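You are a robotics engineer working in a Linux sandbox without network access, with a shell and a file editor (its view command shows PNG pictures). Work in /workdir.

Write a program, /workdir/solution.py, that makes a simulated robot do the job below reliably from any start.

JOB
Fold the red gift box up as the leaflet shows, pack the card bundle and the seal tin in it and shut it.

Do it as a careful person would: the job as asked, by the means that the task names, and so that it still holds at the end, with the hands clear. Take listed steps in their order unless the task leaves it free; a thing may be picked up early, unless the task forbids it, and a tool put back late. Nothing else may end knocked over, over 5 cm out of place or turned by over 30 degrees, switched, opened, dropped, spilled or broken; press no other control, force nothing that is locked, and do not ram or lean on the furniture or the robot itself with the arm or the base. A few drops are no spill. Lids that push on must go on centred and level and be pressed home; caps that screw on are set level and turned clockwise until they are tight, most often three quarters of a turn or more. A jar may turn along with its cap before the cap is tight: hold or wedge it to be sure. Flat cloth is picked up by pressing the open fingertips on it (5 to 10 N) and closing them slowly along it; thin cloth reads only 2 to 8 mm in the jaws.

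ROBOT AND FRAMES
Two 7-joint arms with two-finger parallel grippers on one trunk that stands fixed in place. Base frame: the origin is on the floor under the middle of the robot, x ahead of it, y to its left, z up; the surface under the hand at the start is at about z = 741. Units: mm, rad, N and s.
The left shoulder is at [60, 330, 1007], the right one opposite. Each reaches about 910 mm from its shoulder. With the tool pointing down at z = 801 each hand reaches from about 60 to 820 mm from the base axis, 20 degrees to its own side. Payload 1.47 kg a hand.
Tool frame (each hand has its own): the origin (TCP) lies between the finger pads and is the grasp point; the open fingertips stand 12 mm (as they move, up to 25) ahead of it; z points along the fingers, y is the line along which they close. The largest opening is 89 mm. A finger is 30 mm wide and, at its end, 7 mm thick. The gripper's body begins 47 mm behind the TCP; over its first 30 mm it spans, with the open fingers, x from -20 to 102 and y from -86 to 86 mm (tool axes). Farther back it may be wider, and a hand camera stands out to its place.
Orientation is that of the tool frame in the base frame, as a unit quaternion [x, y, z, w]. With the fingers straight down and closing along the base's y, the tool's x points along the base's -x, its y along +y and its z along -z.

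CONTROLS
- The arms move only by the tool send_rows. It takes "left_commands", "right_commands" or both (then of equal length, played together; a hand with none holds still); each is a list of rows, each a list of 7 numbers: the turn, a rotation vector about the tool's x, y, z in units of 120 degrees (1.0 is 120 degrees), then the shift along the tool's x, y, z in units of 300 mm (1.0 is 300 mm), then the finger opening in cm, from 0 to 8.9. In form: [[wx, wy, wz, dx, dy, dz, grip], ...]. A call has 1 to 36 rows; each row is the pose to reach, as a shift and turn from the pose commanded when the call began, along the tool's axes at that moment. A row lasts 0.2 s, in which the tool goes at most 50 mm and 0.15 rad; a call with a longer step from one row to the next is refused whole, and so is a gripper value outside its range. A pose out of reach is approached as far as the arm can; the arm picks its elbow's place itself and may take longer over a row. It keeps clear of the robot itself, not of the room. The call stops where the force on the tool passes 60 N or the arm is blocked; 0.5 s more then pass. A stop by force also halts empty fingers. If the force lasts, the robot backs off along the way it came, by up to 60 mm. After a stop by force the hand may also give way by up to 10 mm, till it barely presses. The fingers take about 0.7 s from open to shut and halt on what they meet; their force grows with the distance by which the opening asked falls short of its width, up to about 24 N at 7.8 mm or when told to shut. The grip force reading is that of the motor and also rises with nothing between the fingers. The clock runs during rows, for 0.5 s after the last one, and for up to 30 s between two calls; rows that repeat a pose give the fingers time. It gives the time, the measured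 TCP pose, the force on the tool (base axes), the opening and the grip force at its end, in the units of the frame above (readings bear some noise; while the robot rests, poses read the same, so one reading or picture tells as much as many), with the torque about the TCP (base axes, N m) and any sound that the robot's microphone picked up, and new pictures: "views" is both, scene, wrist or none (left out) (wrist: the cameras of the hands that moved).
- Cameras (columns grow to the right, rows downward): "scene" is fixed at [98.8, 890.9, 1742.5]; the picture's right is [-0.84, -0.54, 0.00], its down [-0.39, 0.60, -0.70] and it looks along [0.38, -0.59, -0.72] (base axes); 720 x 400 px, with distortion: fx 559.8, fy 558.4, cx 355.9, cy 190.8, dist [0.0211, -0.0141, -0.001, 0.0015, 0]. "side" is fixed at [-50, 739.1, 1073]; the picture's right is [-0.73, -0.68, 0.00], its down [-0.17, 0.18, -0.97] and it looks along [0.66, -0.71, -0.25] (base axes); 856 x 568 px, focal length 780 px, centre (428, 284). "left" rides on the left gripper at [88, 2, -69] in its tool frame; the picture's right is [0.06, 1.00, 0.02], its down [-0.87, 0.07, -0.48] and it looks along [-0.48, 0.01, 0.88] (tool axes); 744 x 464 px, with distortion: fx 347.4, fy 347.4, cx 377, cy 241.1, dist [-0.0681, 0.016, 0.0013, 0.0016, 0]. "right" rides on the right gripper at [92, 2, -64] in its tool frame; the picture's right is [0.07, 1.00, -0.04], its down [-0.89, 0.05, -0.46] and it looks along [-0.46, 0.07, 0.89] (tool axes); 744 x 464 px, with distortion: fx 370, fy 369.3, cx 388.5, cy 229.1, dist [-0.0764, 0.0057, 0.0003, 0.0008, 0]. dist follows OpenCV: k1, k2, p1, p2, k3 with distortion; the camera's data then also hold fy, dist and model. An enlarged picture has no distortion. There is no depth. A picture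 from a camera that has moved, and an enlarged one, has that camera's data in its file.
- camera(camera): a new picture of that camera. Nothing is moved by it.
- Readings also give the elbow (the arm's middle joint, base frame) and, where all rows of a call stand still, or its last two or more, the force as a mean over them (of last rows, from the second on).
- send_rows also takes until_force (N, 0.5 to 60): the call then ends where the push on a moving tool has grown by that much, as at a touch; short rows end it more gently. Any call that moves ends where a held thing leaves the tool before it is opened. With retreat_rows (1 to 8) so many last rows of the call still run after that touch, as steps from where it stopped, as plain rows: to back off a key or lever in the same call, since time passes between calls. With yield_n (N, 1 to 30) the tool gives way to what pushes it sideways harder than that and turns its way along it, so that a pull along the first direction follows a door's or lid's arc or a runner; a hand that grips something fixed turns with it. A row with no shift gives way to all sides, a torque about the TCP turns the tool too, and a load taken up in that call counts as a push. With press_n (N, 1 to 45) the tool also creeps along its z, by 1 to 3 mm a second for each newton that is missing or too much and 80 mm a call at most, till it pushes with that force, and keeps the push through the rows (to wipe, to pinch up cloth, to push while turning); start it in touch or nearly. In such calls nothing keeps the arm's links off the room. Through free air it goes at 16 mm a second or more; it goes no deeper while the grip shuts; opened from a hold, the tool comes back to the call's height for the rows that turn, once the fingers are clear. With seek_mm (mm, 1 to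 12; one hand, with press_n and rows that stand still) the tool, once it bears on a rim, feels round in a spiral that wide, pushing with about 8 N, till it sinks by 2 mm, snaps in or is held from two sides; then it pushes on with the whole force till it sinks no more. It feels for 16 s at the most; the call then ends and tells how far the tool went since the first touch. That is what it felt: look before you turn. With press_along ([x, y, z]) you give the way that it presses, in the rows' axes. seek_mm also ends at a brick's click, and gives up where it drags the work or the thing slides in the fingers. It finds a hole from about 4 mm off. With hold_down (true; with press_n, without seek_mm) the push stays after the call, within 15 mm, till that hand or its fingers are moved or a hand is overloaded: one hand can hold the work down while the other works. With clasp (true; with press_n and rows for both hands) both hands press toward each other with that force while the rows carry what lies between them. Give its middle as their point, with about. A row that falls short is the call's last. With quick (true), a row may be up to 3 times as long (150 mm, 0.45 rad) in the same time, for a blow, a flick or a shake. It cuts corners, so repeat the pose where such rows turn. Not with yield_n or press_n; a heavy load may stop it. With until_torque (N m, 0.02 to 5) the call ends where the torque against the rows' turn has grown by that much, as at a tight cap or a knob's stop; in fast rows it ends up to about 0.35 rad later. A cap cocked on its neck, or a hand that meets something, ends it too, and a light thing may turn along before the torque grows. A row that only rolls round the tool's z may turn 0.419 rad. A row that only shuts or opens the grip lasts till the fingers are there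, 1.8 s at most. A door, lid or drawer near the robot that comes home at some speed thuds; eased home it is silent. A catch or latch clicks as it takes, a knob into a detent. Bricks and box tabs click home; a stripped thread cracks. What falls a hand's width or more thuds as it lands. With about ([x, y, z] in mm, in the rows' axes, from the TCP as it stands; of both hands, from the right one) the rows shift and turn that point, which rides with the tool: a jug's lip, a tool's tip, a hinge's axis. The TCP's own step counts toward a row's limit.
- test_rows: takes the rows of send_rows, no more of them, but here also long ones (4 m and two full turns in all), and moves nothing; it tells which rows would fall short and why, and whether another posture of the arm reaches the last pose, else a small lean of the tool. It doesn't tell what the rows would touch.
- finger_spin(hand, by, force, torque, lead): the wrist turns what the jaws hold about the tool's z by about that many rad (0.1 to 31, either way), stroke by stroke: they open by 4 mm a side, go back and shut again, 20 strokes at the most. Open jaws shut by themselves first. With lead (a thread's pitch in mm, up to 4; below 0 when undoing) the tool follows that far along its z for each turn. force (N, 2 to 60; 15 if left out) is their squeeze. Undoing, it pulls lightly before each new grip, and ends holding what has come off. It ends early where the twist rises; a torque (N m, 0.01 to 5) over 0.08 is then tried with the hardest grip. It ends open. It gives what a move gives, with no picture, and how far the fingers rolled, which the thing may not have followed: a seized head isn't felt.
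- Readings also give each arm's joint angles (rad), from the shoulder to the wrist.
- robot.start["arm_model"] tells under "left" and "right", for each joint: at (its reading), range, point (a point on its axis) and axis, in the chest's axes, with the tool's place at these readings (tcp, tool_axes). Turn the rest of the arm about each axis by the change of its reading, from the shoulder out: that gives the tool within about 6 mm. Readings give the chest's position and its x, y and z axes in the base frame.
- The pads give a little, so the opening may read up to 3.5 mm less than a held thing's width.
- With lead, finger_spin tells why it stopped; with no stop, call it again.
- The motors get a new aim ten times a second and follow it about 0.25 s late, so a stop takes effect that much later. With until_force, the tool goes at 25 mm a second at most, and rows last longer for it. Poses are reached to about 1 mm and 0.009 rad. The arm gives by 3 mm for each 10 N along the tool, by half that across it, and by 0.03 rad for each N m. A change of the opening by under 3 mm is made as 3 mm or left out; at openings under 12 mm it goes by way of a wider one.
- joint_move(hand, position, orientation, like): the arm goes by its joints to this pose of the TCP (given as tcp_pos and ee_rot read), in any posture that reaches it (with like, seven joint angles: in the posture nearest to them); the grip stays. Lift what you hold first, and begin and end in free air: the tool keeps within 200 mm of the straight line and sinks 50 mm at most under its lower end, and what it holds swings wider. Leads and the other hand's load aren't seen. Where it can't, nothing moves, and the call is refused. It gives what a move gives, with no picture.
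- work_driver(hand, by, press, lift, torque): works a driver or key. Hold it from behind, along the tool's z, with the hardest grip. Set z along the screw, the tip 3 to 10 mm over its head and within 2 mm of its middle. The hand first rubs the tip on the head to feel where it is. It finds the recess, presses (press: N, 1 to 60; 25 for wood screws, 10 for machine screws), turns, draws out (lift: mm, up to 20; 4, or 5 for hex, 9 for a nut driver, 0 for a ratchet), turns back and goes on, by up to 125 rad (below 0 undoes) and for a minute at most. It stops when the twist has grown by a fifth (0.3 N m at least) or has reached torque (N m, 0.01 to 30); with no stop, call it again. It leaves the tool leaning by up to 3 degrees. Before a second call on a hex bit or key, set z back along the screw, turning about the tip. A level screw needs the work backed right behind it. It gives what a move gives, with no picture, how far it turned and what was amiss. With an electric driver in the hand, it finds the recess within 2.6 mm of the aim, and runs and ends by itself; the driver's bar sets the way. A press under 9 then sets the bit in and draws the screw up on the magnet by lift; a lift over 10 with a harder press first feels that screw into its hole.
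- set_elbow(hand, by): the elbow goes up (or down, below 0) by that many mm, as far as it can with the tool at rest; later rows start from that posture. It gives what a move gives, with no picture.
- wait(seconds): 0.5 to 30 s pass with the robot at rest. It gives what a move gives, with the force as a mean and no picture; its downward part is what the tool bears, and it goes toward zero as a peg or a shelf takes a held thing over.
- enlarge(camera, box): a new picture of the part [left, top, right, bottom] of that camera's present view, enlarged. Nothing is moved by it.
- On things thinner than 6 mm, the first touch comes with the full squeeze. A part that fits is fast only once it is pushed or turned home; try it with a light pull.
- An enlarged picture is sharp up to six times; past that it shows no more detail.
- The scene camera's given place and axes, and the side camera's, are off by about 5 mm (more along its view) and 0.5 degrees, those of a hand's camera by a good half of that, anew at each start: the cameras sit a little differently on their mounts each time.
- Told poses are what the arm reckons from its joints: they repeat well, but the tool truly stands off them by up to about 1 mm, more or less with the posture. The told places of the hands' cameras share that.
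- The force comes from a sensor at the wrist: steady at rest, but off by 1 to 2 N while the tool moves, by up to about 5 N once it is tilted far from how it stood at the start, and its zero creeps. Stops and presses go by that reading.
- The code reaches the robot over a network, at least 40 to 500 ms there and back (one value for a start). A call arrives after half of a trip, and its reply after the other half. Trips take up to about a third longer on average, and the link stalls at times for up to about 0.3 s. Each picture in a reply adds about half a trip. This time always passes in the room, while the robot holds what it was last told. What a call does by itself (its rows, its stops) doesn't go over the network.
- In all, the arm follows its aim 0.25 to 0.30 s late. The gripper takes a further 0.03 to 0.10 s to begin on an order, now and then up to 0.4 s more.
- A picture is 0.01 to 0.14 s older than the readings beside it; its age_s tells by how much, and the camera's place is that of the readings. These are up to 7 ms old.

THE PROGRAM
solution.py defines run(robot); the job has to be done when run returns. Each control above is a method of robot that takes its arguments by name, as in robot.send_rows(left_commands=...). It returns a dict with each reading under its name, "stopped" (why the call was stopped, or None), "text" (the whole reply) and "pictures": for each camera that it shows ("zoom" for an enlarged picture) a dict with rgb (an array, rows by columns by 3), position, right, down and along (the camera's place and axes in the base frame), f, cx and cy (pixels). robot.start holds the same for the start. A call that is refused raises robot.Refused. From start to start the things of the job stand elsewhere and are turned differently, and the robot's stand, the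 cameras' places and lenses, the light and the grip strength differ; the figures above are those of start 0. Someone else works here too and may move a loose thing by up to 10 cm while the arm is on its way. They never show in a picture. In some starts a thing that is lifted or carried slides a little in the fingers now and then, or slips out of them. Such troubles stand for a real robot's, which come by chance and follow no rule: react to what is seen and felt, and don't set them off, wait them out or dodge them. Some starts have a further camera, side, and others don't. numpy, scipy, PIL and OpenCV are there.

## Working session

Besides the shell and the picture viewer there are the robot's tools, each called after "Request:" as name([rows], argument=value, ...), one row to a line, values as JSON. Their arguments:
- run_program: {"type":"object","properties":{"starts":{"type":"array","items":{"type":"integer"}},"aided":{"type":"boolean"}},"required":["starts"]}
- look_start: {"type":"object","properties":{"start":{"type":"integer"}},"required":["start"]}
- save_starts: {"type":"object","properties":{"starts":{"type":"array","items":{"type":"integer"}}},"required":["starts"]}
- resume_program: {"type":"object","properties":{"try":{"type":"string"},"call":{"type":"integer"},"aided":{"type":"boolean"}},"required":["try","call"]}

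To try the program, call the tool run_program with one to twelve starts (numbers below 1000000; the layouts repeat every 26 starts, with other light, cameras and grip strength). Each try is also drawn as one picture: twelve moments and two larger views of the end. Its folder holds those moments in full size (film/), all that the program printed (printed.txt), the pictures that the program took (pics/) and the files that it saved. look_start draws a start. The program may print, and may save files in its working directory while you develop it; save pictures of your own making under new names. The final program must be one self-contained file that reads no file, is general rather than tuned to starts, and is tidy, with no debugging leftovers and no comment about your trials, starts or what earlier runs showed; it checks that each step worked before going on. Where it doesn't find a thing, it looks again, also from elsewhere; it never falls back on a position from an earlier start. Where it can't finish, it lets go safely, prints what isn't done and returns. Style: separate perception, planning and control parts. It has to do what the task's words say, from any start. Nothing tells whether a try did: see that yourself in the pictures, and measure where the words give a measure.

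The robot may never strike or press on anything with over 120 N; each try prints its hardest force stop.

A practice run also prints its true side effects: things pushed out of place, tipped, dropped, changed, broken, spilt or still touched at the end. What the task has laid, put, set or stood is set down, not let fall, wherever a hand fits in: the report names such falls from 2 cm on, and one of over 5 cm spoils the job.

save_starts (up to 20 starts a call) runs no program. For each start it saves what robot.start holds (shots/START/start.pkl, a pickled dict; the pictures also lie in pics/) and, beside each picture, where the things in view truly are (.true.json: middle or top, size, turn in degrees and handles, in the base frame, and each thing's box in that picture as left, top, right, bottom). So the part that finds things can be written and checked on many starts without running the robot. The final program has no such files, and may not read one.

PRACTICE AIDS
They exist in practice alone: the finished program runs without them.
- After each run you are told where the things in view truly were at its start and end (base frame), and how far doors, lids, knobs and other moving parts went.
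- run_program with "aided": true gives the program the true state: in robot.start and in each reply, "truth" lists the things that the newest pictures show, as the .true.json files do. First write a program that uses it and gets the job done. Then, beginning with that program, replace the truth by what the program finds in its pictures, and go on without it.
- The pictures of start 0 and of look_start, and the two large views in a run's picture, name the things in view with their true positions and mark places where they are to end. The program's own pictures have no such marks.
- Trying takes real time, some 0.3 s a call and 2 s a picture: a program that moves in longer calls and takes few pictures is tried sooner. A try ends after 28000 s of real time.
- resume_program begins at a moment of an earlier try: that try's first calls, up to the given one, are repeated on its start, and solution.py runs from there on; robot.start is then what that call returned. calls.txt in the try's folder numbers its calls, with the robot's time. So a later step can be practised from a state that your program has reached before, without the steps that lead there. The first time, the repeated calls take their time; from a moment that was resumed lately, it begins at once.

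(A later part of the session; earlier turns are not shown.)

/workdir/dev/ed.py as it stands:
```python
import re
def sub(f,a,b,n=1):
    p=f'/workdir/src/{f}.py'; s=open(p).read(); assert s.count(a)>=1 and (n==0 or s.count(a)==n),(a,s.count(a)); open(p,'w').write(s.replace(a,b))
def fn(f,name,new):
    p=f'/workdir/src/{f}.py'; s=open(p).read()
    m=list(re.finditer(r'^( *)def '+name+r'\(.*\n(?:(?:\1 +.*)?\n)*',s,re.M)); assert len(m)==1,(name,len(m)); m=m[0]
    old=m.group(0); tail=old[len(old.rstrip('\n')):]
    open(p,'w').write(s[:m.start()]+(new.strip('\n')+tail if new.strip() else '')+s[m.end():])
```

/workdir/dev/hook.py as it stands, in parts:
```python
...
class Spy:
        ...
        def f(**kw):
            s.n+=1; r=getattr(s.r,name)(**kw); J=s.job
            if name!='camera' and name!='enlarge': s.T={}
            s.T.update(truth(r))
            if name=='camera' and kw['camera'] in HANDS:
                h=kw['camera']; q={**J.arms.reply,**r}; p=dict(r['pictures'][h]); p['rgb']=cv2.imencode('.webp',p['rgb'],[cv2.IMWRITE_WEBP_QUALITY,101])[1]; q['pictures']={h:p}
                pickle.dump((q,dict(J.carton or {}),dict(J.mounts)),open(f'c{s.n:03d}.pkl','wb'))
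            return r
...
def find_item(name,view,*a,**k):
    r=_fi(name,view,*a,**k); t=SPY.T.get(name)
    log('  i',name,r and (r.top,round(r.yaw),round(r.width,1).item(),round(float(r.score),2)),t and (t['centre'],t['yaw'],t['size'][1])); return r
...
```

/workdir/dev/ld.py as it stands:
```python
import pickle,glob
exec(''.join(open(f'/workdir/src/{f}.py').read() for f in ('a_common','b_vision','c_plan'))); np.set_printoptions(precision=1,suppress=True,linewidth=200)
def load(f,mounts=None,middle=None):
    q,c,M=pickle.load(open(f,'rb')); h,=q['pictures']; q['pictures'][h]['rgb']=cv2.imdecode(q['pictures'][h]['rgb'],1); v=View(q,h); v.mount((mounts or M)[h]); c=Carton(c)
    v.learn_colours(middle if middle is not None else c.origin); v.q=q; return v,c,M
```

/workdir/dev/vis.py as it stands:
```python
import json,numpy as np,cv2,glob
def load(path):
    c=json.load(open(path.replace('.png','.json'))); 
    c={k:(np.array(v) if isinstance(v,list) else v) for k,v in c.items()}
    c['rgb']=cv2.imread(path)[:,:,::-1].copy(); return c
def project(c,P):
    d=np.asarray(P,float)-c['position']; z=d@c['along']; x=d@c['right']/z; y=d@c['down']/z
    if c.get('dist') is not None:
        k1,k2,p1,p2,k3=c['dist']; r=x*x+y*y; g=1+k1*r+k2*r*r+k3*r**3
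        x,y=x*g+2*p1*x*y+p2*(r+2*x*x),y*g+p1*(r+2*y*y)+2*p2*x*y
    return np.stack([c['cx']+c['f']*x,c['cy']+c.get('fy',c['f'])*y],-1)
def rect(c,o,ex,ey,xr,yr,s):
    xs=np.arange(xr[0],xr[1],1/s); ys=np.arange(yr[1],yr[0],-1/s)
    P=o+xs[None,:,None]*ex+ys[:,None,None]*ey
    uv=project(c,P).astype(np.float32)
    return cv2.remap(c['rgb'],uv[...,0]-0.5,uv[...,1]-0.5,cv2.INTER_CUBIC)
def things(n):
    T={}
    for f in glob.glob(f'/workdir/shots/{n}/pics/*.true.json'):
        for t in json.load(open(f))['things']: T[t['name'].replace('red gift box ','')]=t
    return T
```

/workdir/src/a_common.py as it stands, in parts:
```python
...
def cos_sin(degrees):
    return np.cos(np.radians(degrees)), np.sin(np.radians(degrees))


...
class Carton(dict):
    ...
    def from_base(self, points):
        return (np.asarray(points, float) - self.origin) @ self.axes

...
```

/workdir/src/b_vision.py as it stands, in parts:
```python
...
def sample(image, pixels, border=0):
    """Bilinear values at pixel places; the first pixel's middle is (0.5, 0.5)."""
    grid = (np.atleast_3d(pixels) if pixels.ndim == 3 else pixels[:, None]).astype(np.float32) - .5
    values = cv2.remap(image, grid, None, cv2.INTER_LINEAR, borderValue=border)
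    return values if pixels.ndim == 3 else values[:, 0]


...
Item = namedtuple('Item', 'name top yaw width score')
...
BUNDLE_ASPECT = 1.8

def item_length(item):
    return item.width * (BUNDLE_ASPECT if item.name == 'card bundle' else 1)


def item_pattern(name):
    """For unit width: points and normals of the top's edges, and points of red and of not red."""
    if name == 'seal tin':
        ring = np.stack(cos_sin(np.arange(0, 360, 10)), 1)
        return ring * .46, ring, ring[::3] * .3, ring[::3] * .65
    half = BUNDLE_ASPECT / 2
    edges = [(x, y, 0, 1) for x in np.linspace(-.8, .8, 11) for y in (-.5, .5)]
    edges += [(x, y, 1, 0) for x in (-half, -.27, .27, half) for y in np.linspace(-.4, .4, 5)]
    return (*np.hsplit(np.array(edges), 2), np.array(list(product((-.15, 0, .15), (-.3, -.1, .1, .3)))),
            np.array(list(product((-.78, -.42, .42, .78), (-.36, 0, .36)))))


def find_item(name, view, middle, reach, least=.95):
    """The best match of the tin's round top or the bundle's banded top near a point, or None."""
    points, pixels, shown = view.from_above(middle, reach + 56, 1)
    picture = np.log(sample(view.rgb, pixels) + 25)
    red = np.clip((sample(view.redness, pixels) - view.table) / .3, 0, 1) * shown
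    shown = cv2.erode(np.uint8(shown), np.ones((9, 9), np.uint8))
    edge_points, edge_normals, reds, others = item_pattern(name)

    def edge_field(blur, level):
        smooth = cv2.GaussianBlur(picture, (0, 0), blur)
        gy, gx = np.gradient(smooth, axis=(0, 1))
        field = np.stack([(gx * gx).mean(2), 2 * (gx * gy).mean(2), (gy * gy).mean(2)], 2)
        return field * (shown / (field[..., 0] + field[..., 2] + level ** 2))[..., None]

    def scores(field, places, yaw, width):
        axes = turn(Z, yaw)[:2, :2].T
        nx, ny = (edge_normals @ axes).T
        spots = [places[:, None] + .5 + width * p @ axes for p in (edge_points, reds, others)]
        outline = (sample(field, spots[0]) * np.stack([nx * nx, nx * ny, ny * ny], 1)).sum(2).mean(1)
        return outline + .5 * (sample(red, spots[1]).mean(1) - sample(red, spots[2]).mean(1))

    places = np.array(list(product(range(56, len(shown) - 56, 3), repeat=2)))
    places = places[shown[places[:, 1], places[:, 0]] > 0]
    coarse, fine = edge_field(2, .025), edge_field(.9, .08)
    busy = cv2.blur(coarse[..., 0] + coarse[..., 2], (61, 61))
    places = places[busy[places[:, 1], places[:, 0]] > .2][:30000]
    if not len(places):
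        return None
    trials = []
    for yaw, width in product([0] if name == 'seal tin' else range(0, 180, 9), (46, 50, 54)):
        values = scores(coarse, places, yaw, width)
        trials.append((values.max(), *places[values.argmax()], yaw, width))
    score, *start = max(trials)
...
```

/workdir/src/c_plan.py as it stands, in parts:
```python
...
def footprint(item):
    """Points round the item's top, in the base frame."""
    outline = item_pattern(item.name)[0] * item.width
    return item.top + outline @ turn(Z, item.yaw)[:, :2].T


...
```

View /tmp/m.png

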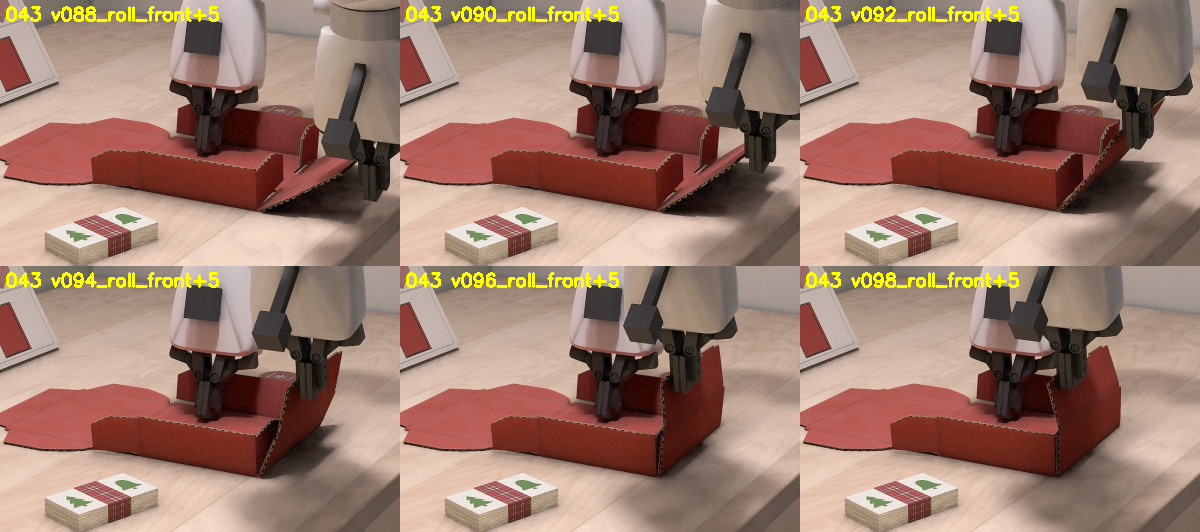

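```bash
cd /workdir && cat > /tmp/t.py <<'E'
exec(open('/workdir/dev/ld.py').read())
ims=[]
for run in ('042_start3','041_start2'):
    st=eval(open(f'runs/{run}/state19.txt').read()); calls=[eval(open(f'runs/{run}/state{i}.txt').read())['call'] for i in (17,18,19)]
    for n in [k for c in calls for k in (c-1,c)]:
        try: v,c,M=load(f'runs/{run}/c{n}.pkl')
        except Exception as e: print(e); continue
        out=[]
        for name in ('card bundle','seal tin'):
            r=find_item(name,v,c.origin+Z*20,60,0); out.append(r and (c.from_base(r.top)[:2],round(r.yaw),float(r.width),round(float(r.score),2)))
        print(run,n,v.hand,out)
        if n>=calls[2]-1: ims.append(v.rgb[:,:,::-1].astype('uint8'))
cv2.imwrite('/tmp/m.png',cv2.resize(np.vstack([np.hstack(ims[:2]),np.hstack(ims[2:])]),None,fx=.75,fy=.75))
E
python /tmp/t.py
```

```text
042_start3 204 left [(array([-59. ,  47.5]), -2, 46.0, 0.55), (array([-51.5,  62.5]), -2, 47.0, 0.62)]
042_start3 205 right [(array([-58., -59.]), 0, 52.0, 0.55), (array([-52.5, -64. ]), -1, 48.5, 0.68)]
042_start3 217 left [(array([ 3.1, 30. ]), 0, 52.0, 1.36), (array([ 3.1, 34.5]), 3, 45.0, 0.75)]
042_start3 218 right [(array([ 3.6, 30. ]), 0, 52.0, 1.44), (array([ 4.1, 34. ]), 0, 46.0, 0.73)]
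042_start3 230 left [(array([ 3.3, 34.1]), 0, 52.0, 1.37), (array([ 3.3, 34.6]), 0, 40.0, 0.71)]
042_start3 231 right [(array([ 3.3, 33.1]), 0, 52.0, 1.42), (array([  2.7, -37. ]), -2, 54.5, 0.83)]
041_start2 207 left [(array([-51.5,  58.5]), -1, 56.0, 0.49), (array([-42.,  62.]), 2, 57.0, 0.55)]
041_start2 208 right [(array([-56.5, -60. ]), 136, 55.5, 0.52), (array([-45.5, -57. ]), -2, 53.5, 0.56)]
041_start2 220 left [(array([ 5.5, 35. ]), 0, 50.0, 1.36), (array([ 5.5, 38. ]), 2, 44.0, 0.7)]
041_start2 221 right [(array([ 5., 35.]), 0, 50.0, 1.39), (array([-57. ,  43.5]), 4, 40.5, 0.71)]
041_start2 233 left [(array([ 7.1, 35. ]), 0, 50.0, 1.36), (array([-53.9,  60.1]), 2, 43.5, 0.74)]
041_start2 234 right [(array([ 6.6, 35. ]), 0, 50.0, 1.42), (array([  2.9, -33. ]), -4, 50.0, 0.77)]
```

View /tmp/m.png

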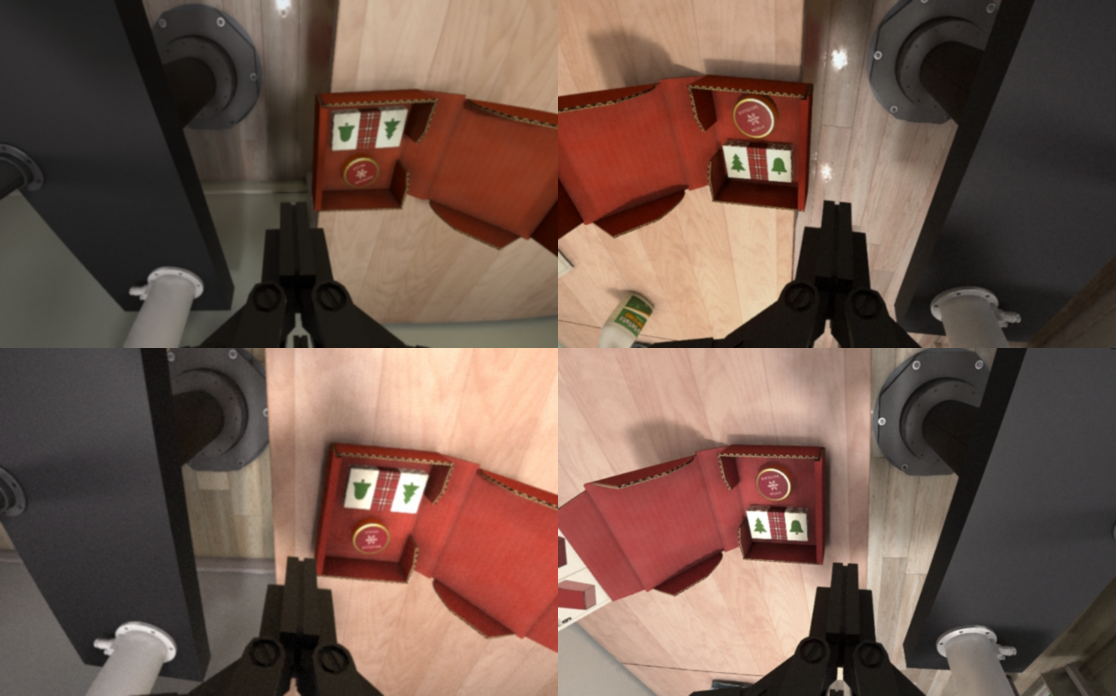

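```bash
cd /workdir && python - <<'E'
import sys; sys.path.insert(0,'dev')
from ed import *
sub('b_vision','''        field = np.stack([(gx * gx).mean(2), 2 * (gx * gy).mean(2), (gy * gy).mean(2)], 2)
        return field * (shown / (field[..., 0] + field[..., 2] + level ** 2))[..., None]
''','''        field = np.stack([gx * gx - gy * gy, 2 * gx * gy, gx * gx + gy * gy], 3).mean(2)
        return field * (shown / (field[..., 2] + level ** 2))[..., None]
''')
sub('b_vision','''        outline = (sample(field, spots[0]) * np.stack([nx * nx, nx * ny, ny * ny], 1)).sum(2).mean(1)
        return outline + .5 * (sample(red, spots[1]).mean(1) - sample(red, spots[2]).mean(1))
''','''        outline = (sample(field, spots[0])[..., :2] * np.stack([nx * nx - ny * ny, 2 * nx * ny], 1)).sum(2)
        return outline.mean(1) + .3 * (sample(red, spots[1]) * red_weights).sum(1)
''')
sub('b_vision','for p in (edge_points, reds, others)]','for p in (edge_points, red_points)]')
sub('b_vision','edge_points, edge_normals, reds, others = item_pattern(name)','edge_points, edge_normals, red_points, red_weights = item_pattern(name)')
sub('b_vision','cv2.blur(coarse[..., 0] + coarse[..., 2], (61, 61))','cv2.blur(coarse[..., 2], (61, 61))')
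fn('b_vision','item_length','')
fn('b_vision','item_pattern','''
def item_pattern(name):
    """For unit width: points and normals of the top's edges, and points with weights for their red."""
    if name == 'seal tin':
        ring = np.stack(cos_sin(np.arange(0, 360, 10)), 1)
        return ring * .46, ring, ring[::3] * .3, np.full(12, 1 / 12)
    half = BUNDLE_ASPECT / 2
    edges = [(x, y, 0, 1) for x in np.linspace(-.8, .8, 11) for y in (-.5, .5)]
    edges += [(x, y, 1, 0) for x in (-half, -.27, .27, half) for y in np.linspace(-.4, .4, 5)]
    spots = np.array(list(product((-.78, -.42, -.15, -.05, .05, .15, .42, .78), (-.33, 0, .33))))
    return *np.hsplit(np.array(edges), 2), spots, np.where(abs(spots[:, 0]) < .27, 1 / 12, -1 / 12)
''')
E
cat > dev/ti.py <<'E'
exec(open('/workdir/dev/ld.py').read())
from multiprocessing import Pool
def job(f):
    try: v,c,M=load(f,middle=np.array([500,0,741.]))
    except Exception as e: return []
    T={t['name']:t for t in v.q.get('truth',[])}; out=[]
    if 'red gift box' not in T: return []
    z=T['red gift box']['foot_top_z'][0]
    for name in ('card bundle','seal tin'):
        mids=[np.array([500,y,z+17.]) for y in (-200,0,200)]
        for m in mids:
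            r=find_item(name,v,m,120,0)
            if r:
                t=T.get(name); e=np.hypot(*(r.top[:2]-t['centre'][:2])) if t else 999
                out.append((name,e,r.score,f,abs(r.top[1])<90,r.width-(t['size'][1] if t else 0)))
    return out
fs=[]
for run in ('042_start3','041_start2','042_start6','042_start12','030_start55','030_start2'):
    a=sorted(glob.glob(f'runs/{run}/c*.pkl')); fs+=a[:8]+a[8:-12:5]+a[-12:]
cv2.setNumThreads(1)
R=sum(Pool(4).map(job,sorted(set(fs))),[])
for name in ('card bundle','seal tin'):
    t=sorted((r[2],r[3][5:],r[4]) for r in R if r[0]==name and r[1]<12); f=sorted((r[2],r[3][5:],round(r[1])) for r in R if r[0]==name and r[1]>=45)
    print(name,len(t),len(f)); print(' true',np.percentile([x[0] for x in t],[0,5,20,50,100]).round(2).tolist(),'inbox',[round(float(x[0]),2) for x in t if x[2]]); print(' false',[(round(float(a),2),b,c) for a,b,c in f[-4:]])
    print(' err',np.percentile([r[1] for r in R if r[0]==name and r[1]<12],[50,90,100]),np.percentile([r[5] for r in R if r[0]==name and r[1]<12],[0,10,50,90,100]))
E
nproc; time python dev/ti.py
```

```text
2
card bundle 63 329
 true [0.35, 0.58, 0.68, 0.85, 1.21] inbox [0.37, 0.61, 0.97, 1.1, 1.13, 1.14, 1.14, 1.16, 1.16, 1.16, 1.18, 1.18, 1.2, 1.21]
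 false [(0.53, '042_start3/c194.pkl', 322), (0.55, '042_start3/c204.pkl', 515), (0.56, '041_start2/c224.pkl', 55), (0.56, '042_start3/c134.pkl', 515)]
 err [3.4 6.3 8.3] [-5.  -1.4  0.5  1.   1.5]
seal tin 73 324
 true [0.59, 0.88, 0.95, 1.1, 1.22] inbox [0.89, 0.91, 0.92, 0.99, 1.04, 1.11]
 false [(0.78, '042_start6/c009.pkl', 320), (0.78, '042_start6/c006.pkl', 322), (0.78, '042_start6/c019.pkl', 325), (0.78, '042_start3/c010.pkl', 139)]
 err [ 2.2  7.1 11.4] [-7.5 -3.  -1.5  0.   6. ]
real	0m52.165s
user	1m38.744s
sys	0m3.978s
```

```bash
cd /workdir && python - <<'E'
import sys; sys.path.insert(0,'dev')
from ed import *
sub('b_vision','np.full(12, 1 / 12)','np.full(12, .025)')
sub('b_vision','1 / 12, -1 / 12)','.04, -.04)')
sub('b_vision','+ .3 * (sample(red','+ (sample(red')
s=open('dev/ti.py').read()
s+='''    print(' first',[(r[3][5:],round(float(r[2]),2)) for r in R if r[0]==name and r[1]<12 and (r[3][-7:-4] in ('006','007') or int(r[3][-7:-4])>206 and not r[4])])\n'''
open('dev/ti.py','w').write(s)
E
python dev/ti.py
```

```text
card bundle 63 328
 true [0.43, 0.72, 0.85, 1.02, 1.37] inbox [0.47, 0.68, 1.14, 1.27, 1.28, 1.29, 1.31, 1.31, 1.33, 1.33, 1.35, 1.35, 1.36, 1.37]
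 false [(0.67, '042_start3/c166.pkl', 272), (0.67, '042_start3/c166.pkl', 272), (0.68, '042_start3/c134.pkl', 515), (0.69, '041_start2/c220.pkl', 45)]
 err [3.2 6.  7. ] [-6.5 -1.5  0.   1.   1. ]
 first [('030_start2/c006.pkl', 1.13), ('041_start2/c211.pkl', 1.12), ('041_start2/c213.pkl', 1.15), ('042_start12/c006.pkl', 1.22), ('042_start6/c006.pkl', 1.03)]
seal tin 73 324
 true [0.59, 0.88, 0.95, 1.1, 1.22] inbox [0.89, 0.91, 0.92, 0.99, 1.04, 1.11]
 false [(0.78, '042_start6/c009.pkl', 320), (0.78, '042_start6/c006.pkl', 322), (0.78, '042_start6/c019.pkl', 325), (0.78, '042_start3/c010.pkl', 139)]
 err [ 2.2  7.1 11.4] [-7.5 -3.  -1.5  0.   6. ]
 first [('030_start2/c007.pkl', 1.14), ('041_start2/c207.pkl', 0.84), ('041_start2/c220.pkl', 1.03), ('041_start2/c224.pkl', 1.17), ('041_start2/c226.pkl', 1.14), ('042_start12/c007.pkl', 0.93), ('042_start3/c007.pkl', 1.2), ('042_start3/c217.pkl', 1.08), ('042_start3/c221.pkl', 1.18), ('042_start3/c223.pkl', 1.17), ('042_start6/c007.pkl', 1.15)]
```

```bash
cd /workdir && python - <<'E'
import sys; sys.path.insert(0,'dev')
from ed import *
sub('b_vision','return outline.mean(1) + (sample(red','return outline.mean(1) - .4 * outline.std(1) + (sample(red')
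E
python dev/ti.py
```

```text
card bundle 63 327
 true [0.28, 0.55, 0.68, 0.86, 1.34] inbox [0.3, 0.48, 0.97, 1.17, 1.19, 1.21, 1.23, 1.24, 1.24, 1.25, 1.28, 1.29, 1.34, 1.34]
 false [(0.5, '042_start3/c194.pkl', 183), (0.5, '042_start3/c194.pkl', 183), (0.51, '042_start3/c204.pkl', 515), (0.53, '042_start3/c134.pkl', 515)]
 err [3.4 6.  9.9] [-7.5 -1.5  0.5  1.   2. ]
 first [('030_start2/c006.pkl', 1.01), ('041_start2/c211.pkl', 0.96), ('041_start2/c213.pkl', 0.99), ('042_start12/c006.pkl', 1.13), ('042_start6/c006.pkl', 0.86)]
seal tin 73 324
 true [0.45, 0.75, 0.8, 1.06, 1.21] inbox [0.76, 0.81, 0.83, 0.91, 0.95, 1.04]
 false [(0.64, '042_start6/c009.pkl', 321), (0.64, '042_start3/c010.pkl', 139), (0.65, '042_start6/c009.pkl', 320), (0.65, '030_start2/c036.pkl', 354)]
 err [ 2.5  7.4 11.4] [-12.   -3.4  -2.    0.    6. ]
 first [('030_start2/c007.pkl', 1.13), ('041_start2/c207.pkl', 0.7), ('041_start2/c220.pkl', 0.94), ('041_start2/c224.pkl', 1.15), ('041_start2/c226.pkl', 1.12), ('042_start12/c007.pkl', 0.87), ('042_start3/c007.pkl', 1.19), ('042_start3/c217.pkl', 1.03), ('042_start3/c221.pkl', 1.15), ('042_start3/c223.pkl', 1.13), ('042_start6/c007.pkl', 1.13)]
```

```bash
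cd /workdir && cat > /tmp/t.py <<'E'
exec(open('/workdir/dev/ld.py').read())
import sys; sys.path.insert(0,'dev')
from vis import things
for n in range(13):
    T=things(n+26); T.update(things(n)); b=T['red gift box']; W,D=b['size'][:2]; H=max(T['left side']['size'][:2][0] if T['left side']['size'][0]<70 else T['left side']['size'][1],0)
    its=[Item(k,np.array(T[k]['centre']),T[k]['yaw'],T[k]['size'][1],1) for k in ('card bundle','seal tin')]
    f=[footprint(i) for i in its]; gap=f[0][:,1].min()-f[1][:,1].max()-2
    print(n,W,D,H,'margin',round(gap-2*(W/2+H+39)),'lane',round(f[1][:,1].max()+W/2+H+41),round(f[0][:,1].min()-W/2-H-39),'dx',[round(i.top[0]-b['centre'][0]) for i in its],[T[k]['size'] for k in ('card bundle','seal tin')])
E
python /tmp/t.py
```

```text
Traceback (most recent call last):
  File "/tmp/t.py", line 5, in <module>
    T=things(n+26); T.update(things(n)); b=T['red gift box']; W,D=b['size'][:2]; H=max(T['left side']['size'][:2][0] if T['left side']['size'][0]<70 else T['left side']['size'][1],0)
                                                                                                                        ~~~~~~~~~~~~~~^^^^^^^^
KeyError: 'size'
```

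```bash
cd /workdir && sed -i "s/; H=max.*/; H=2*(np.hypot(*(np.array(T['left side']['centre'][:2])-T['right side']['centre'][:2]))\/2-W\/2)/" /tmp/t.py && sed -i 's/print(n,W,D,H,/print(n,W,D,round(H),/' /tmp/t.py && python /tmp/t.py
```

```text
0 176.0 140.0 48 margin 86 lane 10 96 dx [-60, 11] [[87.0, 48.0, 17.0], [48.0, 48.0, 16.0]]
1 177.0 117.0 46 margin 108 lane -40 68 dx [48, 2] [[86.0, 48.0, 16.0], [46.0, 46.0, 17.0]]
2 163.0 126.0 43 margin 83 lane -47 36 dx [-23, 70] [[90.0, 50.0, 17.0], [48.0, 48.0, 18.0]]
3 157.0 130.0 51 margin 105 lane -41 64 dx [67, 15] [[93.0, 51.0, 17.0], [53.0, 53.0, 17.0]]
4 176.0 133.0 49 margin 105 lane -83 22 dx [-33, -76] [[95.0, 53.0, 16.0], [51.0, 51.0, 17.0]]
5 177.0 128.0 52 margin 51 lane -33 18 dx [16, -11] [[87.0, 48.0, 16.0], [49.0, 49.0, 16.0]]
6 170.0 132.0 44 margin 5 lane -23 -19 dx [30, 16] [[90.0, 50.0, 18.0], [53.0, 53.0, 16.0]]
7 167.0 130.0 50 margin 97 lane -49 48 dx [14, -41] [[93.0, 52.0, 17.0], [49.0, 49.0, 18.0]]
8 158.0 124.0 45 margin 94 lane -72 22 dx [30, -28] [[90.0, 50.0, 18.0], [50.0, 50.0, 17.0]]
9 173.0 125.0 49 margin 58 lane 18 76 dx [-48, 1] [[83.0, 46.0, 16.0], [48.0, 48.0, 18.0]]
10 151.0 130.0 48 margin 80 lane -57 23 dx [-55, 34] [[95.0, 53.0, 18.0], [50.0, 50.0, 18.0]]
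11 162.0 132.0 44 margin 64 lane -35 29 dx [-10, -31] [[89.0, 50.0, 16.0], [52.0, 52.0, 16.0]]
12 149.0 124.0 45 margin 46 lane -37 9 dx [10, 28] [[93.0, 52.0, 16.0], [49.0, 49.0, 18.0]]
```

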